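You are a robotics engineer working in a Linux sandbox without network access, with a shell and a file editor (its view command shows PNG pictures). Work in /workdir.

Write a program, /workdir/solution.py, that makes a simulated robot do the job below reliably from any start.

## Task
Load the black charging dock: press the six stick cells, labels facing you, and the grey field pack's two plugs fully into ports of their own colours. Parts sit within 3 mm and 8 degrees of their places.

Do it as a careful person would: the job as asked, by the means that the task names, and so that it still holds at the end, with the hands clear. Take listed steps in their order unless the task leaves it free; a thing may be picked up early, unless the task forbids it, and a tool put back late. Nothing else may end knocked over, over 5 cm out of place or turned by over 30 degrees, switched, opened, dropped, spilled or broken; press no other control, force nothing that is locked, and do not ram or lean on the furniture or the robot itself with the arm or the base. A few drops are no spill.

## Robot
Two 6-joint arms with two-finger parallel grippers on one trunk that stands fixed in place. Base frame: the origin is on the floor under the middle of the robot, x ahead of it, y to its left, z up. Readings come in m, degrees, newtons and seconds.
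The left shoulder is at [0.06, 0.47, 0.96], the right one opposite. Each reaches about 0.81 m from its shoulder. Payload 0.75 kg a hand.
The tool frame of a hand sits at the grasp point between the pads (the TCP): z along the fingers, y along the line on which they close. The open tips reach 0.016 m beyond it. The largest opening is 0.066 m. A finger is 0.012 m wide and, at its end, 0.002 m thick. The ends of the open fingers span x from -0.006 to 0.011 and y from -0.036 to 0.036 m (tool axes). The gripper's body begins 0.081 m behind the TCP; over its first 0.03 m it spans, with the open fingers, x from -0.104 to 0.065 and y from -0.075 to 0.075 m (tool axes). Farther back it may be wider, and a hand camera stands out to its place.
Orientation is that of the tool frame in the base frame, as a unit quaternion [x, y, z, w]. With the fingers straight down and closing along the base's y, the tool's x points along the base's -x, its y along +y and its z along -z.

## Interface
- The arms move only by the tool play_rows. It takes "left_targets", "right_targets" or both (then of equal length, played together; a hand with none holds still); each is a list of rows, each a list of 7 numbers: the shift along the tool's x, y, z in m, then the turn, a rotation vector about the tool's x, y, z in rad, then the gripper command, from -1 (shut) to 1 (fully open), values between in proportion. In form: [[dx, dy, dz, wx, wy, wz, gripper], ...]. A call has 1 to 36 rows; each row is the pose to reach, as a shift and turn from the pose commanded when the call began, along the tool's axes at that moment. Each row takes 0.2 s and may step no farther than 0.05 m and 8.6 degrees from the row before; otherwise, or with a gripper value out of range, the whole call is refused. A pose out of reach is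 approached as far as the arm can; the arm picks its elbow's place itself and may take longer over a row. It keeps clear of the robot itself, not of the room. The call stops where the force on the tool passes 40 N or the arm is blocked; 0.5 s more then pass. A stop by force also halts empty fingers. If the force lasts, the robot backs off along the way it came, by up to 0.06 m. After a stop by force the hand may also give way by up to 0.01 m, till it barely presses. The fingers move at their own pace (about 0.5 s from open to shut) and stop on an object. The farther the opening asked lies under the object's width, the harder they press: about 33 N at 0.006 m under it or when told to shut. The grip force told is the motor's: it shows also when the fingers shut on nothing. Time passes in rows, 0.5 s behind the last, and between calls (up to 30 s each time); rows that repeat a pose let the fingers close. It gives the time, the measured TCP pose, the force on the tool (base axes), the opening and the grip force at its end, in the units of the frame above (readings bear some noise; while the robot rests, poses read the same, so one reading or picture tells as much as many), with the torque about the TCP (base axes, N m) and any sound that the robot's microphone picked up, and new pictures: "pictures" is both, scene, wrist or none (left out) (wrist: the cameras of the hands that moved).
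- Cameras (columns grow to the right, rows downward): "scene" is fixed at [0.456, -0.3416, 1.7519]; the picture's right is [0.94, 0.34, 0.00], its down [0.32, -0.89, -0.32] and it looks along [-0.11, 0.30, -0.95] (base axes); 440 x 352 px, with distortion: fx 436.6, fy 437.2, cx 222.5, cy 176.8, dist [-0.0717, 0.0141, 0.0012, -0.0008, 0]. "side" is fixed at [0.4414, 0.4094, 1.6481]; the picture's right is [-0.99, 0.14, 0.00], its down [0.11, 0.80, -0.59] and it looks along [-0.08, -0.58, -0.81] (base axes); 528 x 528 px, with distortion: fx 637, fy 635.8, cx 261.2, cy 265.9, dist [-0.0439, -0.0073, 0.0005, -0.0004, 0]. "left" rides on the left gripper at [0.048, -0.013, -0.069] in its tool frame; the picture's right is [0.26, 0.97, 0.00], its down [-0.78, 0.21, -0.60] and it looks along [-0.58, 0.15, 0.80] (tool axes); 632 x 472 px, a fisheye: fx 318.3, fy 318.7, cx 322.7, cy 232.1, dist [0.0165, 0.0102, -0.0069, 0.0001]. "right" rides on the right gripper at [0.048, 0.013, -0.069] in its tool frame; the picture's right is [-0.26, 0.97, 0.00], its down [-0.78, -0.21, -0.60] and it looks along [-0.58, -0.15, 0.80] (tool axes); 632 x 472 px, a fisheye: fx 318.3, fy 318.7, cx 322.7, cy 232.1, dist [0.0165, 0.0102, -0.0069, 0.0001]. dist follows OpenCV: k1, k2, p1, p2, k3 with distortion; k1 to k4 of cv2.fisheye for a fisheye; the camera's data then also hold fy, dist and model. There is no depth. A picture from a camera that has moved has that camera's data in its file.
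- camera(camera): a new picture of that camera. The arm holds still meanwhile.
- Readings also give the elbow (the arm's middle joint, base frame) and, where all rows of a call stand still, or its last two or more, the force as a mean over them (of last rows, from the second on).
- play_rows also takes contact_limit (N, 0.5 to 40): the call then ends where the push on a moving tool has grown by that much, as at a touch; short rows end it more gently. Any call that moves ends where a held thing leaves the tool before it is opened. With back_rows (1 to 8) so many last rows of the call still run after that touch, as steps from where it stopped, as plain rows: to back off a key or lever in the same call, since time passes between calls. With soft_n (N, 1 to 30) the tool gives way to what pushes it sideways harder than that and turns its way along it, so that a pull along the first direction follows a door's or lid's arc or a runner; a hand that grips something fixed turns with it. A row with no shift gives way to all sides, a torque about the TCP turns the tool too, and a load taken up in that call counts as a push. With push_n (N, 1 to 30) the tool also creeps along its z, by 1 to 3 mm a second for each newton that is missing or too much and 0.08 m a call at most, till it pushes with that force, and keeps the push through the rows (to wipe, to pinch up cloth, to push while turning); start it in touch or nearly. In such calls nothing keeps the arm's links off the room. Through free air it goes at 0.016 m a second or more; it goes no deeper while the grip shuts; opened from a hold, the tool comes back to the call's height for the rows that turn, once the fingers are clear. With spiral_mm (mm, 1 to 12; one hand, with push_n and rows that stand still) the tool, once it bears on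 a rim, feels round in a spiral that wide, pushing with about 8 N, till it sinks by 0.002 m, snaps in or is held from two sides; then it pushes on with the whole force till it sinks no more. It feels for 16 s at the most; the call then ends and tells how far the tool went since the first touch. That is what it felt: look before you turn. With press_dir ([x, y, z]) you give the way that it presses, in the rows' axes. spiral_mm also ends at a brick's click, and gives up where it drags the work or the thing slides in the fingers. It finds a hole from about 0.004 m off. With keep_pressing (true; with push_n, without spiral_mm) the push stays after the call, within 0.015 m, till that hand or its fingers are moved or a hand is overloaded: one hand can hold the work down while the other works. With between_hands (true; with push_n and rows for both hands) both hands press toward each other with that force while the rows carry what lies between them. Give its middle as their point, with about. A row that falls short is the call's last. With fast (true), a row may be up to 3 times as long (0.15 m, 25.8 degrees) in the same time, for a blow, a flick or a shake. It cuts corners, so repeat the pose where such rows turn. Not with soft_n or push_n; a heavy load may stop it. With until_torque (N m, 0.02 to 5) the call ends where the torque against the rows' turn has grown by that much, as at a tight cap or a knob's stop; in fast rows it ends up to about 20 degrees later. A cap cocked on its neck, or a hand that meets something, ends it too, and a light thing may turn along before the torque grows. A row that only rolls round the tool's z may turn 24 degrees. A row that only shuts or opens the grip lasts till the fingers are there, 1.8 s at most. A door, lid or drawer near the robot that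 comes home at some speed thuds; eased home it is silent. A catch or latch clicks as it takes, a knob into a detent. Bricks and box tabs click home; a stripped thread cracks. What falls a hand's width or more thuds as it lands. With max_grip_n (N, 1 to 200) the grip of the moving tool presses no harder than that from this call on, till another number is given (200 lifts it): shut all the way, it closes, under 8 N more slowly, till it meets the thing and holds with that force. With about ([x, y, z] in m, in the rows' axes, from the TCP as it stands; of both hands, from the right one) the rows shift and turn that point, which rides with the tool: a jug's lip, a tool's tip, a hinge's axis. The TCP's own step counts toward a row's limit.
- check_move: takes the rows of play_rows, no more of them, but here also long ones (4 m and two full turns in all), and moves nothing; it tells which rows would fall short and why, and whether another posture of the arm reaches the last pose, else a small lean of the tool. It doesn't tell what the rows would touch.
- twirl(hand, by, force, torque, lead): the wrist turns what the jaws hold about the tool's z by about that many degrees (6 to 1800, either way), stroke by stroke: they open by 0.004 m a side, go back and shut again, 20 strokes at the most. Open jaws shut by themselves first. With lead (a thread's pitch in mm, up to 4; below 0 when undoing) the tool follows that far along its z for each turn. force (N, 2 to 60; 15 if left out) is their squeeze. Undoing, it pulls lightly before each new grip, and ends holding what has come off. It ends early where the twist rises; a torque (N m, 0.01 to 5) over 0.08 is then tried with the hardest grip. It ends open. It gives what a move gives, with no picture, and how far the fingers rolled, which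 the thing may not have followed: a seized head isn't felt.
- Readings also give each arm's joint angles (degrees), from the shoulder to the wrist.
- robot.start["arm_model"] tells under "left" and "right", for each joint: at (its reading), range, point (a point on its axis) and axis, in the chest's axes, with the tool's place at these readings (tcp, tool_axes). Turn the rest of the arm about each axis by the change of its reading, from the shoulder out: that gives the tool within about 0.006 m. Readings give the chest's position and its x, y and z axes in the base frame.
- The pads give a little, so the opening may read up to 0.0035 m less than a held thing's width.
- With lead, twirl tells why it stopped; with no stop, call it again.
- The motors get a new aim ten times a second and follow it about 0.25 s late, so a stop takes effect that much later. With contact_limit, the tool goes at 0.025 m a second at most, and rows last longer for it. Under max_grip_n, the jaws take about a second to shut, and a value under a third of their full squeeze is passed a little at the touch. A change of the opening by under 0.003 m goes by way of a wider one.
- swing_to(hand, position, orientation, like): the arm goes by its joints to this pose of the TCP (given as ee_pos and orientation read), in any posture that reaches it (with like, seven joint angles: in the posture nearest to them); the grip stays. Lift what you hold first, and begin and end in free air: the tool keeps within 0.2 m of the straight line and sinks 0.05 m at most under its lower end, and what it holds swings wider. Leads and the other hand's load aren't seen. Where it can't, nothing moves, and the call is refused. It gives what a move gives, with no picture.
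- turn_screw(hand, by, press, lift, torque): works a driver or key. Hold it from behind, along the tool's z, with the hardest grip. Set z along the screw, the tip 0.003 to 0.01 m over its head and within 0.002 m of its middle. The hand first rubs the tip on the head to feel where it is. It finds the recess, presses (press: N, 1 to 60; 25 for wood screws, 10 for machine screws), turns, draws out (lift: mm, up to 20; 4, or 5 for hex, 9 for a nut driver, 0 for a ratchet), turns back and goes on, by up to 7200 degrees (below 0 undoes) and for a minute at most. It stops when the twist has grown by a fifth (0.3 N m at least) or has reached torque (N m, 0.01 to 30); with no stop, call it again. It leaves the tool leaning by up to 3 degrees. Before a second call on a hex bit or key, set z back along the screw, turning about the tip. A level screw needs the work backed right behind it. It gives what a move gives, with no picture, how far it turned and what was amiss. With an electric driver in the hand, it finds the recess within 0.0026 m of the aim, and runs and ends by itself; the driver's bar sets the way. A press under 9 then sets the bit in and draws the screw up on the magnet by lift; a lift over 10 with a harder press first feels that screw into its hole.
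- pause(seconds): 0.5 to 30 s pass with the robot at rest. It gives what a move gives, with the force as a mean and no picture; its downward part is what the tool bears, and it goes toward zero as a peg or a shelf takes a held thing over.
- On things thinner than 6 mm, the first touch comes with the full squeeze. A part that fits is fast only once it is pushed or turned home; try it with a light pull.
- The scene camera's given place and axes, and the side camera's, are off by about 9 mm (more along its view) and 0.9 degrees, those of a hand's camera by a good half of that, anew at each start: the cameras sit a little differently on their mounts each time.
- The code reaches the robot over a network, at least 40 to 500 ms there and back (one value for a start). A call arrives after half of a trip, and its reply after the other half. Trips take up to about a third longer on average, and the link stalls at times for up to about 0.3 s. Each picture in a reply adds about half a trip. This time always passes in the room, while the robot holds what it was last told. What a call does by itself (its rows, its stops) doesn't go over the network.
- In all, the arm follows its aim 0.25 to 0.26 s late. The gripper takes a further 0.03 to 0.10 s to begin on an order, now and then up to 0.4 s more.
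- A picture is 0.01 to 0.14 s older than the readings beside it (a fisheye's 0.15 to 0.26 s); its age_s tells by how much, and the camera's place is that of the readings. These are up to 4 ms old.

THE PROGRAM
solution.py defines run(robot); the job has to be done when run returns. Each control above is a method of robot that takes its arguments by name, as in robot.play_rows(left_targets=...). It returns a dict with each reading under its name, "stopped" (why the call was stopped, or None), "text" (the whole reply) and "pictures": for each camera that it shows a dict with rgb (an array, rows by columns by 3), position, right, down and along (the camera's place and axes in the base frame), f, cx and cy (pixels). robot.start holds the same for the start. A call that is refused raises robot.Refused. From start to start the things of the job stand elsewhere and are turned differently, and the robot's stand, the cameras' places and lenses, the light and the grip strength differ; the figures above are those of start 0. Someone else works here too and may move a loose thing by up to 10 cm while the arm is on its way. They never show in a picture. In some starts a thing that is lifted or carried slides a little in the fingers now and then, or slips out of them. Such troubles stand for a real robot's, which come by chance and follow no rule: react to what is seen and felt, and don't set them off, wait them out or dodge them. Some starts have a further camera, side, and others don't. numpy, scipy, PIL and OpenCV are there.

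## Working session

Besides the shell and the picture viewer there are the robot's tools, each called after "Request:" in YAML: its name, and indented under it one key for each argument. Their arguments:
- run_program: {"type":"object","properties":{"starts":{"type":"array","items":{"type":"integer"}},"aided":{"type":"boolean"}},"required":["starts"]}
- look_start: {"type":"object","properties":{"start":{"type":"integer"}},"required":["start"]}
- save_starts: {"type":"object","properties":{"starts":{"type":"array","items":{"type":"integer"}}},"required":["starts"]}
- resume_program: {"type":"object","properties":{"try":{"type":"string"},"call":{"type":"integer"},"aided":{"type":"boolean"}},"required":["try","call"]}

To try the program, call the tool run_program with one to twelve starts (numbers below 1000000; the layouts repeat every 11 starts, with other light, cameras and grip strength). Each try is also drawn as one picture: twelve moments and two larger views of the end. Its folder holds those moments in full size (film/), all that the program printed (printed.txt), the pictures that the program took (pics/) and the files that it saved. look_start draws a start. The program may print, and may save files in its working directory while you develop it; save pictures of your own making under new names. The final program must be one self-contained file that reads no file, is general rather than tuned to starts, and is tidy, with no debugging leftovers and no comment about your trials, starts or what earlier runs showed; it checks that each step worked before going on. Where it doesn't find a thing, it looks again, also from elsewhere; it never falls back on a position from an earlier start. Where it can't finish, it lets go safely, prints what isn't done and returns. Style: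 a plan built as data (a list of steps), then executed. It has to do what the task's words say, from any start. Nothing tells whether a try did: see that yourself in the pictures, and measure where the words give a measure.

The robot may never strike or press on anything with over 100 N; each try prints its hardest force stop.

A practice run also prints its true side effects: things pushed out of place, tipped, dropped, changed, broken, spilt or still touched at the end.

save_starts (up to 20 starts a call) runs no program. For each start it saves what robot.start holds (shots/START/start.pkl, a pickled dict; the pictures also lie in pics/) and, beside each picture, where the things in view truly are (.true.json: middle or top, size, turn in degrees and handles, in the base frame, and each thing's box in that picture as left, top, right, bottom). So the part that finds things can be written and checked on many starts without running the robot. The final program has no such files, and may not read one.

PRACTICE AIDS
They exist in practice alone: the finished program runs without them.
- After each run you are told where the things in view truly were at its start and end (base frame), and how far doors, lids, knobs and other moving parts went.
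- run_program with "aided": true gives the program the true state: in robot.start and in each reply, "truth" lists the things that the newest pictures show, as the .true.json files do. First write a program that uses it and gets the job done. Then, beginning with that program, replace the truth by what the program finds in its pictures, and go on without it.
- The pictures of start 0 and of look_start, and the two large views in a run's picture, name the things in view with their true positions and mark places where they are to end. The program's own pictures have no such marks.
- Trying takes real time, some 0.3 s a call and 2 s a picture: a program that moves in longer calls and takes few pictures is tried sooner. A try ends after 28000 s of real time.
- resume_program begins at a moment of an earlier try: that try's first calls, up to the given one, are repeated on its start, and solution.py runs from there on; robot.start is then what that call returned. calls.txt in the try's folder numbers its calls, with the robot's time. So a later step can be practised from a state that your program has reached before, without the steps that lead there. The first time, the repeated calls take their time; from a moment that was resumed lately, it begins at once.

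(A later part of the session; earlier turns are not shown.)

```bash
cd /workdir; cat src/s0*.py src/s1*.py
```

```text
"""Load the charging dock: six stick cells, then the field pack's two plugs.

Lengths are in millimetres.  The bench frame lies on the table under the dock's first port,
with y along the row of ports and z up.  A part's frame lies at the end of its nose, with z
along the part, y across its width and x through its thickness; a cell's label faces -x.
"""
import copy
import functools
import heapq
import itertools
from collections import namedtuple

import cv2
import numpy as np
from scipy.spatial import cKDTree
from scipy.spatial.transform import Rotation


class Setback(Exception):
    """A step did not work out."""


# ---------------------------------------------------------------- geometry

X, Y, Z = np.eye(3)


def frame(rotation=np.eye(3), place=(0, 0, 0)):
    pose = np.eye(4)
    pose[:3, :3], pose[:3, 3] = rotation, place
    return pose


def shift(x, y, z):
    return frame(place=(x, y, z))


def twist(vector):
    """The pose made of a rotation vector and a shift."""
    return frame(cv2.Rodrigues(np.array(vector[:3], float))[0], vector[3:])


def untwist(pose):
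    return np.r_[Rotation.from_matrix(pose[:3, :3]).as_rotvec(), pose[:3, 3]]


def spin(axis, degrees):
    return twist(np.r_[np.multiply(axis, np.radians(degrees)), 0, 0, 0])


def level(x, y, z, yaw):
    return twist((0, 0, yaw, x, y, z))


def tilted(heading, tilt):
    """A tool that points down, raised by tilt toward heading, with its camera on the low side."""
    return spin(Z, heading) @ spin(Y, 180 - tilt)


def inverse(pose):
    return frame(pose[:3, :3].T, -pose[:3, 3] @ pose[:3, :3])


def carry(pose, points):
    return np.asarray(points) @ pose[:3, :3].T + pose[:3, 3]


def unit(vectors):
    return vectors / (np.linalg.norm(vectors, axis=-1, keepdims=True) + 1e-12)


def nearest_rotation(matrix):
    u, _, vt = np.linalg.svd(matrix)
    return u @ vt


def lean_of(pose):
    return np.degrees(np.arccos(np.clip(pose[2, 2], -1, 1)))


def heading_of(pose):
    return np.degrees(np.arctan2(pose[1, 0] - pose[0, 1], pose[0, 0] + pose[1, 1]))


def grid(*axes):
    return np.stack(np.meshgrid(*axes, indexing='ij'), -1).reshape(-1, len(axes))


def span(low, high, step):
    return np.linspace(low, high, max(2, int(np.ceil((high - low) / step)) + 1))


class Box(namedtuple('Box', 'pose low high')):
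    def moved(self, pose):
        return Box(pose @ self.pose, self.low, self.high)

    def grown(self, margin):
        return Box(self.pose, np.subtract(self.low, margin), np.add(self.high, margin))

    def distance(self, points):
        local = carry(inverse(self.pose), points)
        out = np.maximum(self.low - local, local - self.high)
        return np.linalg.norm(np.maximum(out, 0), axis=1) + np.minimum(out.max(1), 0)

    def entry(self, eye, points):
        """What share of the way from the eye to each point lies before the box; inf for a miss."""
        start, ends = carry(inverse(self.pose), eye), carry(inverse(self.pose), points)
        rays = ends - start + 1e-9
        a, b = (self.low - start) / rays, (self.high - start) / rays
        enter, leave = np.minimum(a, b).max(1), np.maximum(a, b).min(1)
        return np.where((enter < leave) & (leave > 0), enter, np.inf)

    def skin(self, step):
        points = grid(*[span(a, b, step) for a, b in zip(self.low, self.high)])
        outer = (np.isclose(points, self.low) | np.isclose(points, self.high)).any(1)
        return carry(self.pose, points[outer])


def block(low, high):
    return Box(np.eye(4), np.array(low, float), np.array(high, float))


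def gaps(points, boxes, far=40.0):
    """The least distance from the points to each box, up to far."""
    found = []
    for box in boxes:
        middle = carry(box.pose, np.add(box.low, box.high) / 2)
        reach = np.abs(box.pose[:3, :3]) @ np.subtract(box.high, box.low) / 2 + far
        near = points[np.abs(points[:, 2] - middle[2]) < reach[2]]
        near = near[(np.abs(near[:, :2] - middle[:2]) < reach[:2]).all(1)]
        found.append(box.distance(near).min(initial=far))
    return np.array(found)


# ---------------------------------------------------------------- pictures and edge fitting

# An edge sample holds its point, tangent, outward direction, tone (the weights of red, green,
# blue and their maximum that are higher inside; all zero for any change of colour), two
# normals that must both face the camera, and the least cosine for the first of them.
POINT, TANGENT, OUTWARD, TONE = slice(0, 3), slice(3, 6), slice(6, 9), slice(9, 13)
FIRST, SECOND, SLANT = slice(13, 16), slice(16, 19), 19

ANY = np.zeros(4)
LIGHT = np.array([0.33, 0.34, 0.33, 0])
VIVID = np.array([0, 0, 0, 1.0])
WOOD = np.array([1.5, 0.8, -2.6, 0])
YELLOW = np.array([0.48, 0.48, -1.2, 0])
HUE = {'red': np.array([1.2, -1.2, 0, 0]), 'blue': np.array([-1.2, 0, 1.2, 0])}


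def edge(a, b, outward, tone, step, trim, first, second, slant):
    a, b = np.array(a, float), np.array(b, float)
    length = np.linalg.norm(b - a)
    if length < 2 * trim:
        return np.zeros((0, 20))
    along = span(trim, length - trim, step)
    rest = np.r_[unit(b - a), outward, tone, first, second, slant]
    return np.c_[a + np.outer(along, unit(b - a)), np.tile(rest, (len(along), 1))]


def marking(corners, normal, tone, step, trim):
    """The edges of a flat patch, its corners counter-clockwise about its normal."""
    corners = np.array(corners, float)
    return np.vstack([edge(a, b, unit(np.cross(b - a, normal)), tone, step, trim, normal, normal, 0.15)
                      for a, b in zip(corners, np.roll(corners, -1, 0))])


def ridge(a, b, one, other, tone, step, trim, crease):
    """The edge between two faces, wherever it shows as an outline or, if wanted, as a crease."""
    sights = [(one, -other), (other, -one)] + [(one, other)] * crease
    return np.vstack([edge(a, b, unit(one + other) if k < 2 else other - one, tone if k < 2 else ANY, step, trim, *normals, 0.0)
                      for k, normals in enumerate(sights)])


def seam(corners, tone, step):
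    """The line round a prism below which it has a tone."""
    return np.vstack([edge(a, b, Z, tone, step, 1.2, *[unit(np.cross(b - a, Z))] * 2, 0.2)
                      for a, b in zip(corners, np.roll(corners, -1, 0))])


def outline(thickness, width, z=0.0, bevel=0.0, key=None):
    """A level rectangle with bevelled corners; key is the bevel at its -y end."""
    x, y, key = thickness / 2, width / 2, bevel if key is None else key
    corners = [(x, y - bevel), (x - bevel, y), (bevel - x, y), (-x, y - bevel),
               (-x, key - y), (key - x, -y), (x - key, -y), (x, key - y)]
    return np.array([(*c, z) for c, d in zip(corners, corners[1:] + corners[:1]) if c != d])


def prism(base, height, tone, step, trim, parts=('sides', 'top', 'bottom'), creases=False):
    """The edges of an upright prism."""
    ends = np.roll(base, -1, 0)
    normals = unit(np.cross(ends - base, Z))
    found = []
    for a, b, normal, before in zip(base, ends, normals, np.roll(normals, 1, 0)):
        if 'sides' in parts:
            found.append(ridge(a, a + height * Z, normal, before, tone, step, trim, creases))
        if 'top' in parts:
            found.append(ridge(a + height * Z, b + height * Z, normal, Z, tone, step, trim, creases))
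        if 'bottom' in parts:
            found.append(ridge(a, b, normal, -Z, tone, step, trim, False))
    return np.vstack(found)


def moved_edges(pose, edges):
    edges = edges.copy()
    edges[:, POINT] = carry(pose, edges[:, POINT])
    for part in (TANGENT, OUTWARD, FIRST, SECOND):
        edges[:, part] = edges[:, part] @ pose[:3, :3].T
    return edges


def sample(image, pixels):
    flat = np.asarray(pixels, np.float32).reshape(-1, 2)
    padded = np.zeros((-(-max(len(flat), 1) // 1024) * 1024, 2), np.float32)
    padded[:len(flat)] = flat
    values = cv2.remap(image, padded.reshape(-1, 1024, 2), None, cv2.INTER_LINEAR,
                       borderMode=cv2.BORDER_REPLICATE)
    return values.reshape(len(padded), -1)[:len(flat)].reshape(*np.shape(pixels)[:-1], *image.shape[2:])


def contrast(inside, outside, tones):
    """How strongly pairs of colours differ in the way that the tones expect."""
    step = inside - outside
    signed = (step * tones).sum(-1)
    return np.where(tones.any(-1), signed, np.linalg.norm(step[..., :3], axis=-1) * 0.6)


class View:
    """A picture with its lens, the camera's pose and a mask of what the hand hides."""

    def __init__(self, picture):
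        rgb = picture['rgb'].astype(np.float32)
        self.image = np.dstack([rgb, rgb.max(2)])
        self.lens = {key: value for key, value in picture.items() if key != 'rgb'}
        axes = np.array([picture['right'], picture['down'], picture['along']], float).T
        self.pose = frame(nearest_rotation(axes), np.array(picture['position']) * 1000)
        self.rim = np.ones(rgb.shape[:2], np.uint8)
        self.rim[4:-4, 4:-4] = 0
        if picture.get('model') == 'fisheye':
            rows, columns = np.indices(self.rim.shape)
            self.rim[np.hypot(columns - picture['cx'], rows - picture['cy']) > 1.09 * picture['f']] = 1
        self.mask = self.rim.copy()

    def pixels(self, points):
        """Where points given in the camera's frame show."""
        lens = self.lens
        k = lens.get('dist', np.zeros(5))
        x, y, z = np.moveaxis(points, -1, 0)
        if lens.get('model') == 'fisheye':
            radius = np.hypot(x, y) + 1e-9
            angle = np.minimum(np.arctan2(radius, z), 1.5)
            s = angle ** 2
            gain = angle * (1 + s * (k[0] + s * (k[1] + s * (k[2] + s * k[3])))) / radius
            u, v = x * gain, y * gain
        else:
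            x, y = np.clip(np.array([x, y]) / np.maximum(z, 1), -1.2, 1.2)
            s = x * x + y * y
            gain = 1 + s * (k[0] + s * (k[1] + s * k[4]))
            u = x * gain + 2 * k[2] * x * y + k[3] * (s + 2 * x * x)
            v = y * gain + k[2] * (s + 2 * y * y) + 2 * k[3] * x * y
        return np.stack([lens['f'] * u + lens['cx'], lens.get('fy', lens['f']) * v + lens['cy']], -1)

    def project(self, points):
        return self.pixels(carry(inverse(self.pose), points))

    def shows(self, pixels):
        return sample(self.mask, pixels) == 0

    def cover(self, points):
        """Mask the hull of points given in the camera's frame."""
        hull = cv2.convexHull(np.round(self.pixels(points)).astype(np.int32))
        cv2.fillConvexPoly(self.mask, hull, 1)
        cv2.polylines(self.mask, [hull], True, 1, 5)

    def without(self, boxes):
        """A copy with these boxes masked."""
        view = copy.copy(self)
        view.mask = self.mask.copy()
        for box in boxes:
            view.cover(carry(inverse(self.pose), box.skin(15)))
        return view

    def visible(self, edges, pose):
        """The edges that show with their frame at pose in the camera's, their pixels and normals."""
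        seen = moved_edges(pose, edges)
        points = seen[:, POINT]
        pixels, back = self.pixels(points), unit(-points)
        tangents = self.pixels(points + 0.1 * seen[:, TANGENT]) - pixels
        normals = unit(tangents[:, ::-1] * (1, -1))
        outward = self.pixels(points + 0.1 * seen[:, OUTWARD]) - pixels
        normals *= np.sign((normals * outward).sum(1))[:, None]
        keep = (((back * seen[:, FIRST]).sum(1) > seen[:, SLANT]) & ((back * seen[:, SECOND]).sum(1) > 0)
                & self.shows(pixels))
        return edges[keep], pixels[keep], normals[keep]

    def match(self, edges, pose, radius):
        """Seek each visible edge across itself: points, pixels found, normals, and the number sought."""
        edges, pixels, normals = self.visible(edges, pose)
        offsets = np.arange(-radius - 1, radius + 1.01, 0.5)
        lines = pixels[:, None] + offsets[:, None] * normals[:, None]
        sideways = (normals[:, ::-1] * (1, -1))[:, None]
        profiles = sum(sample(self.image, lines + k * sideways) for k in (-1, 0, 1)) / 3
        slopes = contrast(profiles[:, :-2], profiles[:, 2:], edges[:, None, TONE])
        slopes /= profiles[..., 3].max(1, keepdims=True) + 15
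        peaks = (slopes[:, 1:-1] >= slopes[:, :-2]) & (slopes[:, 1:-1] >= slopes[:, 2:])
        worth = np.minimum(slopes[:, 1:-1], 0.25) * peaks * np.exp(-0.5 * (offsets[2:-2] / (radius + 0.5)) ** 2)
        rows, best = np.arange(len(edges)), worth.argmax(1) + 1
        a, b, c = (slopes[rows, best + k] for k in (-1, 0, 1))
        good = peaks[rows, best - 1] & (b > 0.045)
        found = offsets[best + 1] + 0.25 * (a - c) / np.minimum(a - 2 * b + c, -1e-6)
        return edges[good, POINT], (pixels + found[:, None] * normals)[good], normals[good], len(edges)


# A target ties edges to a view; place(x) is the pose of their frame in the camera's for the state x.
Target = namedtuple('Target', 'view edges place')
Fit = namedtuple('Fit', 'state spread hits sought')


def agreement(result):
    """The share of the edges sought that a fit found, marked down where they are few."""
    return result.hits.sum() / (result.sought.sum() + 8)


def slopes_of(function, x, spread):
    """The derivative of a function along the columns of spread."""
    here = function(x)
    return here, np.stack([(function(x + 0.01 * column) - here) * 100 for column in spread.T], -1)


def best_apart(scores, places, gap, count):
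    """The indices of the best scores whose places lie a gap apart."""
    order, kept = np.argsort(-scores), []
    while len(order) and len(kept) < count:
        kept.append(order[0])
        order = order[np.linalg.norm(places[order] - places[order[0]], axis=1) > gap]
    return kept


def search(targets, x, spread, count):
    """The states near x, within about three spreads, at which the edges agree best with the views."""
    seen = []
    for view, edges, place in targets:
        edges, _, normals = view.visible(edges, place(x))
        thin = slice(None, None, 1 + len(edges) // 150)
        seen += [(view, edges[thin], normals[thin], place)] * bool(len(edges))
    if sum(len(edges) for _, edges, _, _ in seen) < 12:
        return []
    pixels, slopes = slopes_of(lambda y: np.vstack([view.pixels(carry(place(y), edges[:, POINT]))
                                                    for view, edges, _, place in seen]), x, spread)
    _, sizes, ways = np.linalg.svd(slopes.reshape(-1, spread.shape[1]) / np.sqrt(len(pixels)), full_matrices=False)
    step, chance = 2.0, np.random.default_rng(0)
    while np.prod(2 * (3 * sizes // step) + 1) > 4000:
        step *= 1.1
    trials = grid(*[np.arange(-n, n + 1) * step / (size + 1e-9)
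                    for size, n in zip(sizes[:6], 3 * sizes // step)]) @ ways[:6]
    while True:
        scores, first, scale = -0.1 * (trials ** 2).sum(1), 0, max(step, 1.8)
        for view, edges, normals, _ in seen:
            image, rows = cv2.GaussianBlur(view.image, (0, 0), 0.45 * scale), slice(first, first + len(edges))
            spots = pixels[rows] + np.moveaxis(slopes[rows] @ trials.T, -1, 0)
            inside, outside = (sample(image, spots + k * scale * normals) for k in (-0.7, 0.7))
            brightness = np.maximum(inside[..., 3], outside[..., 3]) + 15
            scores += np.clip(contrast(inside, outside, edges[:, TONE]) / brightness, -0.3, 0.14 * scale ** 0.7).sum(1)
            first += len(edges)
        trials = trials[best_apart(scores, trials @ ways.T * sizes, 1.5 * scale, 12 if step > 1.5 else count)]
        if step <= 1.5:
            return [x + spread @ trial for trial in trials]
        step *= 0.6
        scatter = chance.normal(size=(80, len(sizes))) * np.minimum(0.7 * step / (sizes + 1e-9), 0.7) @ ways
        trials = (trials[:, None] + np.vstack([0 * ways[0], scatter])).reshape(-1, len(sizes))


def fit(targets, mean, spread, start, radii=(5, 3, 2, 2)):
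    """Fit a state to the edges, given its prior mean and the root of its covariance."""
    own = np.linalg.lstsq(spread, start - mean, rcond=None)[0]
    identity = np.eye(len(own))
    for radius in radii:
        matches = [view.match(edges, place(mean + spread @ own), radius) for view, edges, place in targets]

        def misses(x):
            return np.concatenate([((view.pixels(carry(place(x), points)) - found) * normals).sum(1)
                                   for (view, _, place), (points, found, normals, _) in zip(targets, matches)])

        miss, slopes = slopes_of(misses, mean + spread @ own, spread)
        for _ in range(5):
            weights = 0.3 / ((0.22 * radius) ** 2 + miss ** 2)
            normal = slopes.T @ (slopes * weights[:, None]) + identity
            change = -np.linalg.solve(normal, slopes.T @ (weights * miss) + own)
            own, miss = own + change, miss + slopes @ change
    close = np.split(np.abs(misses(mean + spread @ own)) < 0.9, np.cumsum([len(m[0]) for m in matches])[:-1])
    return Fit(mean + spread @ own, spread @ np.linalg.cholesky(np.linalg.inv(normal)),
               np.array([c.sum() for c in close]), np.array([m[3] for m in matches]))


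def track(targets, mean, spread, start=None, count=3, roam=None):
    """Search, then fit from the best few places and keep the fit that most edges agree with."""
    start = mean if start is None else start
    starts = [start] + search(targets, start, spread if roam is None else roam, count)
    return max((fit(targets, mean, spread, x) for x in starts), key=agreement)


def tints(image):
    """How much of each tint every pixel has, from 0 to 1; white is a little cooler than the table."""
    red, green, blue, top = np.moveaxis(image, -1, 0)
    total, light = top + 12, top / np.percentile(top, 80)
    redness, warmth = (red - np.maximum(green, blue)) / total, cv2.GaussianBlur((red - blue) / total, (0, 0), 0.8)
    table = np.nonzero(light[:240] > 0.6)
    coolness = np.median(warmth[table]) - warmth
    return {'white': np.clip(np.minimum(coolness - 0.01, 0.2 - coolness) / 0.05, 0, 1) * np.clip(light * 8 - 2, 0, 1),
            'rosy': np.clip((redness - np.median(redness[table]) - 0.08) / 0.12, 0, 1),
            'red': np.clip((redness - 0.2) / 0.2, 0, 1),
            'blue': np.clip(((blue - 0.7 * red - 0.3 * green) / total - 0.22) / 0.2, 0, 1),
            'yellow': np.clip(((np.minimum(red, 1.2 * green) - blue) / total - 0.42) / 0.15, 0, 1),
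            'wood': np.clip(((np.minimum(red, 1.25 * green) - blue) / total - 0.15) / 0.12, 0, 1),
            'bright': np.clip(light * 2.5 - 0.9, 0, 1),
            'dark': np.clip(3 - light * 7, 0, 1) * np.clip(2 - (top - image[..., :3].min(-1)) / total * 6, 0, 1)}


def find(view, probes, centre, reach, lifts, step=2.5, yaws=range(-30, 31, 2)):
    """Where a level pattern of (point, tint, weight) probes fits a view best: score, x, y, z, yaw."""
    maps = tints(view.image)
    maps['coloured'] = np.maximum(maps['red'], maps['blue'])
    border = int(max(np.hypot(*point[:2]) for point, _, _ in probes) / step) + 2
    xs, ys = (c + step * np.arange(-int(r / step) - border, int(r / step) + border + 1)
              for c, r in zip(centre, reach))
    size = len(xs) - 2 * border, len(ys) - 2 * border
    best = (-np.inf,)
    for lift in lifts:
        layers = {}
        for z, tint in {(point[2], tint) for point, tint, _ in probes}:
            pixels = view.project(grid(xs, ys, [centre[2] + lift + z])).reshape(len(xs), len(ys), 2)
            layers[z, tint] = np.where(view.shows(pixels), sample(maps[tint], pixels), np.float32(0.3))
        for yaw in np.radians(yaws):
            score = np.zeros(size, np.float32)
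            spots = carry(level(0, 0, 0, yaw), [point for point, _, _ in probes])
            for (i, j, _), (point, tint, weight) in zip(border + np.round(spots / step).astype(int), probes):
                score += weight * layers[point[2], tint][i:i + size[0], j:j + size[1]]
            score = cv2.GaussianBlur(score, (0, 0), 0.8)
            i, j = np.unravel_index(score.argmax(), size)
            best = max(best, (score[i, j], xs[i + border], ys[j + border], centre[2] + lift, yaw))
    return best[0] / sum(weight for _, _, weight in probes if weight > 0), np.array(best[1:])
```

```bash
cd /workdir; cat src/s2*.py src/s3*.py
```

```text
# ---------------------------------------------------------------- shapes of the things

DECK = 23.3                     # height of the dock's and of the rack's top
PORT_PITCH, SLOT_PITCH = 24.0, 32.0
POWER_Y, BALANCE_Y = 150.0, 180.0
SOCKET_HEIGHT = 8.0
SLOT_FLOOR = 4.0
DOCK = block((-31.8, -15.3, 0), (19.2, 194.6, DECK))
SOCKET = block((-4.2, POWER_Y - 8, DECK), (4.2, POWER_Y + 8, DECK + SOCKET_HEIGHT))
RACK = block((-16, -18, 0), (16, 245.5, DECK))
CELL = block((-3.3, -5.8, 0), (3.3, 5.8, 68))
G = dict(ct=6.8, cw=11.4, bev=1.3, top=68., tip=7., collar=14.5, tw=7., tt=4., lw=9.05, l0=29.6, l1=61.5, kt=6.5, kw=11.5,
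         sy=149.8, sw=15.8, st=8.3, sh=8.1, sk=2.55, sx=0.,
         pnt=6.1, pnw=13.6, pnk=1.6, pnl=7.5, pbt=8., pbw=15.5, pbk=2.2, pbz=21.1, pct=7.2, pcw=14.2, pcz=27.4, pr=1.7,
         bnt=3.8, bnw=10., bnl=6.8, bbt=7.6, bbw=14.6, bbz=21.8, br=0.95, lx=40.1, ly=16.8, kx=67.1, ky=21.1, kz=27.)
POWER_PLUG = block((-4, -7.8, 0), (4, 7.8, 28))
BALANCE_PLUG = block((-3.8, -7.3, 0), (3.8, 7.3, 22))
PACK = block((-22, -68, 0), (22, 68, 28))


def footprint(box):
    (x0, y0, _), (x1, y1, _) = box.low, box.high
    return np.array([(x1, y0, 0), (x1, y1, 0), (x0, y1, 0), (x0, y0, 0)])


def dock_edges():
    found = [prism(footprint(DOCK), DECK, -LIGHT, 9, 7, ('top', 'bottom')),
             prism(outline(G['st'], G['sw'], DECK, 0, G['sk']) + (G['sx'], G['sy'], 0), G['sh'], YELLOW, 4, 1.2)]
    ports = [(i * PORT_PITCH, (16.4, 19.3), (4.7, 7.9)) for i in range(6)] + [(BALANCE_Y, (16.6, 19.8), (4.6, 10.7))]
    for y, pad, hole in ports:
        found += [marking(outline(*pad, DECK) + y * Y, Z, VIVID, 4, 3.3),
                  marking(outline(*hole, DECK) + y * Y, Z, -VIVID, 4, 1.7)]
    return np.vstack(found)


def rack_edges():
    return np.vstack([prism(footprint(RACK), DECK, WOOD, 9, 4, ('top', 'bottom')),
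                      marking(outline(6.9, 14.1, DECK) + 196 * Y, Z, -LIGHT, 4, 1.7),
                      marking(outline(4.5, 10.5, DECK) + 230 * Y, Z, -LIGHT, 4, 1.7)])


def cell_edges(colour):
    face, w = -G['ct'] / 2, G['lw'] / 2
    label = [(face, w, G['l0']), (face, -w, G['l0']), (face, -w, G['l1']), (face, w, G['l1'])]
    return np.vstack([marking(label, -X, np.array([0, 1.0, 0, 0]), 2, 1.2),
                      seam(outline(G['kt'], G['kw'], G['collar']), -HUE[colour], 1.5),
                      prism(outline(G['ct'], G['cw'], G['collar'], G['bev']), G['top'] - G['collar'], ANY, 3, 1.5, ('sides', 'top')),
                      prism(outline(G['kt'], G['kw'], G['tip']), G['collar'] - G['tip'], -LIGHT, 1.5, 1.2, ('sides', 'bottom')),
                      prism(outline(G['tt'], G['tw']), G['tip'] - 2, ANY, 1.5, 1.0, ('sides', 'bottom'))])


def lead_edges(radius, z, tone):
    return prism(outline(2 * radius, 2 * radius, z, 0.6 * radius), 4.5, tone, 1.2, 1.0, ('sides',))


def power_plug_edges():
    body = outline(G['pbt'], G['pbw'], G['pnl'], 0, G['pbk'])
    return np.vstack([prism(outline(G['pnt'], G['pnw'], 0, 0, G['pnk']), G['pnl'] - 1, YELLOW, 1.2, 0.8, ('sides', 'bottom')),
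                      prism(body, G['pbz'] - G['pnl'], YELLOW, 1.5, 1.0, ('sides',)),
                      seam(outline(G['pct'], G['pcw'], G['pbz']), YELLOW, 2),
                      prism(outline(G['pct'], G['pcw'], G['pbz'], 0.6), G['pcz'] - G['pbz'], -LIGHT, 2.5, 1.2, ('sides', 'top')),
                      lead_edges(G['pr'], G['pcz'] + 3, -LIGHT)])


def balance_plug_edges():
    return np.vstack([prism(outline(G['bnt'], G['bnw']), G['bnl'] - 2, ANY, 1.2, 0.8, ('sides', 'bottom')),
                      prism(outline(G['bbt'], G['bbw'], G['bnl']), G['bbz'] - G['bnl'], ANY, 1.8, 1.2, creases=True),
                      lead_edges(G['br'], G['bbz'], HUE['red'])])


def pack_edges():
    return np.vstack([prism(outline(2 * G['ky'], 2 * G['kx']), G['kz'], ANY, 6, 3),
                      marking(outline(2 * G['ly'], 2 * G['lx'], G['kz']), Z, -LIGHT, 6, 2)])


# A shape has its edges, its box, the grasps that suit it as (height of the pinch, its depth along
# the fingers, tilts, cost), and probes along its axis as (tint, weight, heights), the first a sure one.
Shape = namedtuple('Shape', 'edges box pinches probes')
LYING = (55, 62, 70, 90, 110)
SHAPES = {colour: Shape(cell_edges(colour), CELL, [(50, 7, range(30, 61, 5), 0), (60, 10, (35, 40, 45, 50), 0.7), (58, 15.5, LYING, 1.5)],
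                        [(colour, 1, (22, 18, 26, 64)), (colour, 0.4, (35, 45, 55)), (colour, -1, (9, 75)), ('dark', 1, (10,))])
          for colour in HUE}
SHAPES['yellow'] = Shape(power_plug_edges(), POWER_PLUG, [(18, 10, range(0, 56, 5), 0), (18, 15, (35, 45) + LYING, 1.5)],
                         [('yellow', 1, (12, 3, 7, 17)), ('dark', 1, (23, 26, 31)), ('yellow', -0.7, (-6, 26)), ('red', -1, (26, 32))])
SHAPES['white'] = Shape(balance_plug_edges(), BALANCE_PLUG, [(17, 10, range(0, 56, 5), 0), (17, 15, (35, 45) + LYING, 1.5)],
                        [('rosy', 1, (23, 25, 28)), ('white', 1, (19, 17, 13, 9)), ('rosy', -1, (20, 18)), ('white', -0.5, (-8,))])

# A site on the dock, the rack or the table takes parts of the named kinds at the listed turns.
# A part's nose is over its rim at the height clear above the seat, and can only pass the height
# catch if it is in the hole.  On the table a part lies flat, with its nose toward heading.
Site = namedtuple('Site', 'name on place takes turns clear catch heading', defaults=(0, 0, None))
PLUG_SITES = [Site('the yellow port', 'dock', (0, POWER_Y - 0.2, DECK + 1.8), ('yellow',), (0,), 6.3, 6.3),
              Site('the white port', 'dock', (0, BALANCE_Y, DECK - 6.1), ('white',), (0, 180), 6.1, 6.1),
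              Site('the wide spare slot', 'rack', (0, 196, DECK - 5.3), ('yellow',), (0, 180), 5.3, 5.3),
              Site('the narrow spare slot', 'rack', (0, 230, DECK - 5.7), ('white',), (0, 180), 5.7, 5.7)]
TABLE_SITES = ([Site('the table', 'table', (x, y, 6.5), tuple(HUE), (0, 180), heading=heading)
                for x in (-185, -76) for y, heading in ((110, 90), (40, -90))]
               + [Site('the table', 'table', (*place, 6.5), (kind,), (0, 180), heading=heading)
                  for kind, place in (('yellow', (-185, 262)), ('white', (-175, 320))) for heading in (-90, -135, 180)])


def dock_probes():
    ports = [i * PORT_PITCH for i in range(6)]
    return ([((x, y, DECK), 'coloured', 1.0) for x in (-5.5, 5.5) for y in ports]
            + [((x, y, DECK), 'bright', -0.4) for x in (-29, 15) for y in range(0, 181, 30)]
            + [((0, y, DECK), 'coloured', -1.0) for y in (-24, 138, BALANCE_Y)]
            + [((x, BALANCE_Y, DECK), 'bright', 1.0) for x in (-5.5, 5.5)]
            + [((0, POWER_Y, DECK + 8), 'yellow', 1.0)])


def rack_probes():
    return ([((0, i * SLOT_PITCH, z), 'coloured', 1.0) for i in range(6) for z in (27, 69)]
            + [((0, i * SLOT_PITCH, 69), 'coloured', -1.0) for i in (-1, 6)]
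            + [((x, y, DECK), 'wood', 0.25) for x in (-12, 12) for y in range(-12, 241, 36)]
            + [((x, y, DECK), 'coloured', -0.2) for x in (-12, 12) for y in (208, 240)])


def pack_probes():
    return ([((x, y, 28), 'dark', 1.0) for x in (-14, 0, 14) for y in (-38, 38)]
            + [((x, y, 28), 'dark', 0.5) for x in (-15, 15) for y in (-20, 0, 20)]
            + [((x, y, 28), 'yellow', 0.7) for x in (-6, 6) for y in range(-28, 29, 8)]
            + [((x, y, 28), tint, -0.5) for x in (-14, 0, 14) for y in (-62, -50, 50, 62) for tint in ('dark', 'wood', 'coloured')])


# The hand, in the tool's frame.  A finger is given by sections: z, least and greatest x, and
# the distances of its inner and outer side from the grip's face.
FINGER = np.array([(16, -1.2, 8.3, 0, 3), (-20, -13.7, 15.8, 3, 17.5), (-40, -20.6, 22, 5, 35), (-81, -30, 30, 5, 40)])
PALM = [block((-104, -75, -111), (65, 75, -81)), block((30, -30, -90), (65, 30, -52)), block((-70, -50, -240), (45, 50, -111))]
EYE = np.array([47.65, 0, -69.5])  # about where the camera is
PALM_POINTS = np.vstack([box.skin(step) for box, step in zip(PALM, (6.5, 6.5, 20))])


def finger_points(width, side, step):
    depths = span(FINGER[-1, 0], FINGER[0, 0], step)
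    sections = np.array([np.interp(depths, FINGER[::-1, 0], FINGER[::-1, k]) for k in range(1, 5)]).T
    return np.vstack([block((x0, width / 2 + y0, z), (x1, width / 2 + y1, z)).skin(step if z > -30 else 2 * step)
                      for z, (x0, x1, y0, y1) in zip(depths, sections)]) * (1, side, 1)


@functools.lru_cache(maxsize=None)
def hand_points(width):
    return np.vstack([PALM_POINTS] + [finger_points(width, side, 2.5) for side in (-1, 1)])


@functools.lru_cache(maxsize=None)
def hand_tree(width):
    return cKDTree(hand_points(width))


def finger_edges(width):
    found = []
    for side in (-1, 1):
        for a, b, outward in (((8.3, 0, 16), (-1.2, 0, 16), Z), ((-1.2, 0, 16), (-20.6, 5.1, -40), -X),
                              ((8.3, 3, 16), (15.8, 17.5, -20), X + 0.3 * Y)):
            a, b = (np.add((a, b), width / 2 * Y)) * (1, side, 1)
            found.append(edge(a, b, outward * (1, side, 1), -LIGHT, 2.5, 2, -Z, -Z, 0.0))
    return np.vstack(found)


def hand_camera(name):
    """The pose of a hand's camera in its tool's frame, as built."""
    s = 1 if name == 'left' else -1
    axes = [(0.256 * s, 0.9667, 0), (-0.776, 0.2056 * s, -0.5964), (-0.5765, 0.1527 * s, 0.8027)]
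    return frame(nearest_rotation(np.array(axes).T), (47.65, -12.6 * s, -69.5))


# ---------------------------------------------------------------- the arms

class Linkage:
    """One arm's joints: waist, shoulder, elbow, forearm roll, wrist bend and wrist roll."""

    LOW = np.radians([-170, -100, 17, -170, 10, -178])
    HIGH = np.radians([170, 67, 170, 170, 122, 178])

    def __init__(self, model, chest):
        points = (np.array(model['point'] + [model['tcp']]) + chest) * 1000
        self.shoulder, elbow, wrist, tcp = points[[1, 3, 5, 7]]
        self.upper, self.fore, self.hand = np.linalg.norm([elbow - self.shoulder, wrist - elbow, tcp - wrist], axis=1)
        ahead = unit((wrist - self.shoulder) * (1, 1, 0))
        rise = elbow - self.shoulder
        self.crook = np.arctan2(rise @ ahead, rise[2]) - np.radians(model['at'][1])

    def pose(self, q):
        waist, shoulder, elbow, roll, bend, turn = q
        pitches = np.array([shoulder + self.crook, shoulder + elbow])
        out, up = np.array([np.sin(pitches), np.cos(pitches)]) @ (self.upper, self.fore)
        pose = level(*self.shoulder, waist) @ twist((0, shoulder + elbow, 0, out, 0, up))
        return pose @ level(0, 0, 0, roll) @ twist((0, bend, 0, 0, 0, 0)) @ level(0, 0, self.hand, turn)

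    def joints(self, pose):
        """The joint angles for a tool pose; out of reach, the elbow comes out straight."""
        x, y, up = carry(pose, (0, 0, -self.hand)) - self.shoulder
        out, waist = np.hypot(x, y), np.arctan2(y, x)
        fold = np.arccos(np.clip((out ** 2 + up ** 2 - self.upper ** 2 - self.fore ** 2)
                                 / (2 * self.upper * self.fore), -1, 1))
        pitch = np.arctan2(out, up) - np.arctan2(self.fore * np.sin(fold), self.upper + self.fore * np.cos(fold))
        r = (level(0, 0, 0, waist) @ twist((0, pitch + fold, 0, 0, 0, 0)))[:3, :3].T @ pose[:3, :3]
        return np.array([waist, pitch - self.crook, fold + self.crook, np.arctan2(r[1, 2], r[0, 2]),
                         np.arccos(np.clip(r[2, 2], -1, 1)), np.arctan2(r[2, 1], -r[2, 0])])

    def slack(self, q):
        """Degrees to the nearest joint limit."""
        return np.degrees(np.minimum(q - self.LOW, self.HIGH - q).min())


class Calibration:
    """A Kalman filter for where the bench, the rack, the tools and their cameras truly are."""

    BENCH, RACK = slice(0, 4), slice(4, 8)
    OFFSETS = {'left': slice(8, 14), 'right': slice(26, 32)}
    PLAY = {'left': slice(14, 20), 'right': slice(32, 38)}
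    MOUNT = {'left': slice(20, 26), 'right': slice(38, 44)}
    PLAY_SIZE = np.radians([0.1, 0.15, 0.15, 0.3, 0.3, 0.3])

    def __init__(self):
        arm = np.r_[np.radians([1.3, 1.3, 1.3, 2.3, 2.3, 2.3]), self.PLAY_SIZE, np.radians([0.6] * 3), [4.5] * 3]
        self.state = np.zeros(44)
        self.covariance = np.diag(np.r_[14, 14, 16, 0.04, 4, 4, 0.3, 0.03, arm, arm] ** 2)

    def loosen(self, name, travel):
        """Forget the joints' play as an arm travels."""
        keep, part = np.ones(44), self.PLAY[name]
        keep[part] = 0.8 * np.exp(-travel / 0.5)
        self.state *= keep
        self.covariance *= np.outer(keep, keep)
        self.covariance[part, part] += np.diag((1 - keep[part] ** 2) * self.PLAY_SIZE ** 2)

    def expect(self, measure):
        """The mean of a function of the state and the root of its covariance."""
        mean, slopes = slopes_of(measure, self.state, np.linalg.cholesky(self.covariance))
        return mean, np.linalg.cholesky(slopes @ slopes.T)

    def absorb(self, measure, result):
        """Take over a fit whose prior came from expect."""
        root = np.linalg.cholesky(self.covariance)
        for _ in range(3):
            mean, slopes = slopes_of(measure, self.state, root)
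            back = np.linalg.pinv(slopes)
            self.state = self.state + root @ back @ (result.state - mean)
        kept = root @ np.c_[np.eye(44) - back @ slopes, back @ result.spread]
        self.covariance = kept @ kept.T


class Hand:
    """An arm with its gripper and camera; poses are true ones, in the bench frame."""

    # Reading minus command of a joint at rest is SAG, less DRAG times the way it last moved.
    SAG = np.radians([0.0, 1.3, 0.4, 0.25, 0.05, 0.0])
    DRAG = np.radians([0.12, 1.15, 0.2, 0.0, 0.05, 0.15])
    STIFFNESS = np.array([175e3, 135e3, 300e3, 40e3, 120e3, 5e3])       # N mm for a radian
    WIDEST = 66.0

    def __init__(self, robot, name, calibration):
        self.robot, self.name, self.calibration = robot, name, calibration
        self.linkage = Linkage(robot.start['arm_model'][name], np.array(robot.start['chest position']))
        self.built_camera = hand_camera(name)
        self.heard = False
        self.read(robot.start)
        self.aim, self.way, self.looked = self.q.copy(), np.zeros(6), self.q.copy()
        self.opening, self.part, self.pad, self.in_step = self.WIDEST, None, None, False

    def read(self, reply):
        turn = Rotation.from_quat(reply[self.name + '_orientation']).as_matrix()
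        self.q = self.linkage.joints(frame(turn, np.array(reply[self.name + '_ee_pos']) * 1000))
        self.width = reply[self.name + '_width'] * 1000
        self.reply = reply
        self.heard |= 'snap' in reply['text'] or 'click' in reply['text']

    def errors(self, state):
        return state[Calibration.OFFSETS[self.name]] + state[Calibration.PLAY[self.name]]

    def tool(self, q=None, state=None):
        state = self.calibration.state if state is None else state
        q = self.q if q is None else q
        return inverse(level(*state[Calibration.BENCH])) @ self.linkage.pose(q + self.errors(state))

    def mount(self, state=None):
        state = self.calibration.state if state is None else state
        return self.built_camera @ twist(state[Calibration.MOUNT[self.name]])

    def joints(self, pose):
        state = self.calibration.state
        return self.linkage.joints(level(*state[Calibration.BENCH]) @ pose) - self.errors(state)

    def slack(self, pose):
        """How far a pose is inside the arm's range, in degrees; negative if it is outside."""
        return self.linkage.slack(self.joints(pose))

    def raised(self, q, height):
        """These joint angles with the shoulder drawn back until the tool is that high."""
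        q = q.copy()
        while self.tool(q)[2, 3] < height and q[1] > -1:
            q[1] -= 0.01
        return q

    def straightened(self, path):
        """A path of joint angles, bent so that the tool keeps to the line between its ends."""
        path = path.copy()
        for q, goal in zip(path, np.linspace(*(self.tool(q)[:3, 3] for q in path[[0, -1]]), len(path))):
            for _ in range(3):
                here, slopes = slopes_of(lambda y: self.tool(y)[:3, 3], q, np.eye(6)[:, :3])
                q[:3] += np.clip(np.linalg.solve(slopes, goal - here), -0.3, 0.3)
        return path

    def levers(self, point):
        """How a point of the tool moves with each joint, and how far each is strained by a force there."""
        _, slopes = slopes_of(lambda q: carry(self.tool(q), point), self.q, np.eye(6))
        return slopes, (slopes / self.STIFFNESS).T

    def picture(self):
        view = View(self.robot.camera(camera=self.name)['pictures'][self.name])
        view.pose, view.q = self.tool() @ self.mount(), self.q
        return view

    def cover_fingers(self, view):
        for side in (-1, 1):
            view.cover(carry(inverse(self.mount()), finger_points(self.width, side, 12)))

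    def swing(self, q):
        """Go by the joints, in free air; afterwards the commanded pose is known exactly."""
        pose = self.linkage.pose(q)
        self.read(self.robot.swing_to(hand=self.name, position=(pose[:3, 3] / 1000).tolist(),
                                      orientation=Rotation.from_matrix(pose[:3, :3]).as_quat().tolist()))
        self.aim, self.in_step = q.copy(), not self.reply['stopped']

    def play(self, aims, pace=28.0, **options):
        """Command these joint angles in turn, at pace mm a row; False if the robot stopped."""
        path = [self.aim]
        for aim in aims:
            change = np.abs(aim - path[-1])
            travel = np.linalg.norm((self.linkage.pose(aim) - self.linkage.pose(path[-1]))[:3, 3])
            count = int(max(travel / pace, np.degrees(change.sum()) / 8, change[:3].sum() * 800 / 48)) + 1
            path += list(np.linspace(path[-1], aim, count + 1)[1:])
        grip = float(np.clip(2 * self.opening / self.WIDEST - 1, -1, 1))
        for first in range(1, len(path), 36):
            back = inverse(self.linkage.pose(self.aim))
            steps = [untwist(back @ self.linkage.pose(q)) for q in path[first:first + 36]]
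            rows = [[*(step[3:] / 1000).tolist(), *step[:3].tolist(), grip] for step in steps]
            self.read(self.robot.play_rows(**{self.name + '_targets': rows}, **options))
            self.aim = path[first + len(rows) - 1]
            if self.reply['stopped']:
                self.aim, self.in_step = self.q - self.SAG, False
                return False
        return True

    def go(self, goals, pace=28.0, **options):
        """Move through joint angles, taking up each joint's friction before it has to move."""
        aims, q = [], self.q
        for goal in goals:
            way = np.where(np.abs(goal - q) > np.radians(0.15), np.sign(goal - q), self.way)
            lag = self.SAG - way * self.DRAG
            if way[1] != self.way[1]:
                aims += [q - lag] * 2
            aims.append(goal - lag)
            q, self.way = goal, way
        return self.play(aims + aims[-1:], pace, **options)

    def glide(self, poses, pace=10.0, **options):
        """Move the tool along straight lines through these poses."""
        goals, start = [], self.tool()
        for pose in poses:
            change = untwist(inverse(start) @ pose)
            count = int(np.linalg.norm(change[3:]) / 15) + 1
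            goals += [self.joints(start @ twist(change * k / count)) for k in range(1, count + 1)]
            start = pose
        return self.go(goals, pace, **options)

    def steer(self, point, target, rounds=4):
        """Bend the wrist until a point of the tool will pass through target as the shoulder moves.

        The wrist trembles, so its lag is averaged.  Returns the shoulder's turn left to go.
        """
        lags, free = [], [1, 3, 4]
        for _ in range(rounds):
            lags.append(self.q - self.aim)
            change = np.zeros(6)
            for _ in range(2):
                here, slopes = slopes_of(lambda q: carry(self.tool(q), point),
                                         self.aim + np.mean(lags, 0) + change, 0.01 * np.eye(6)[:, free])
                change[free] += 0.01 * np.linalg.solve(slopes.T @ slopes + 0.01 * np.eye(3), slopes.T @ (target - here))
            self.play([self.aim + np.clip(change, -0.03, 0.03) * (0, 0, 0, 1, 1, 0)])
        return change[1]

    def grip(self, opening, **options):
        self.opening = opening
        self.play([self.aim] * 4, **options)

    def holds(self):
        """Whether something as thick as a part is between the fingers."""
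        return self.part is not None and self.width > 4.5

    def load(self):
        """The pose of the held part."""
        return self.tool() @ self.mount() @ self.part.grasp

    def nose(self):
        """Where the held part's nose is in the tool's frame."""
        return (self.mount() @ self.part.grasp)[:3, 3]

    def squared(self, grasp):
        """A grasp with the part's faces flat on the pads and midway between them."""
        held = self.mount() @ grasp
        pinch = carry(inverse(held), self.pad) * Z
        normal = max(*held[:3, :2].T, *-held[:3, :2].T, key=lambda axis: axis[1])
        turn = twist(np.r_[np.cross(normal, Y), 0, 0, 0])[:3, :3] @ held[:3, :3]
        return inverse(self.mount()) @ frame(turn, carry(held, pinch) * (1, 0, 1) - turn @ pinch)

    def carrying_to(self, pose):
        """The tool pose that brings the held part to a pose."""
        return pose @ inverse(self.mount() @ self.part.grasp)
```

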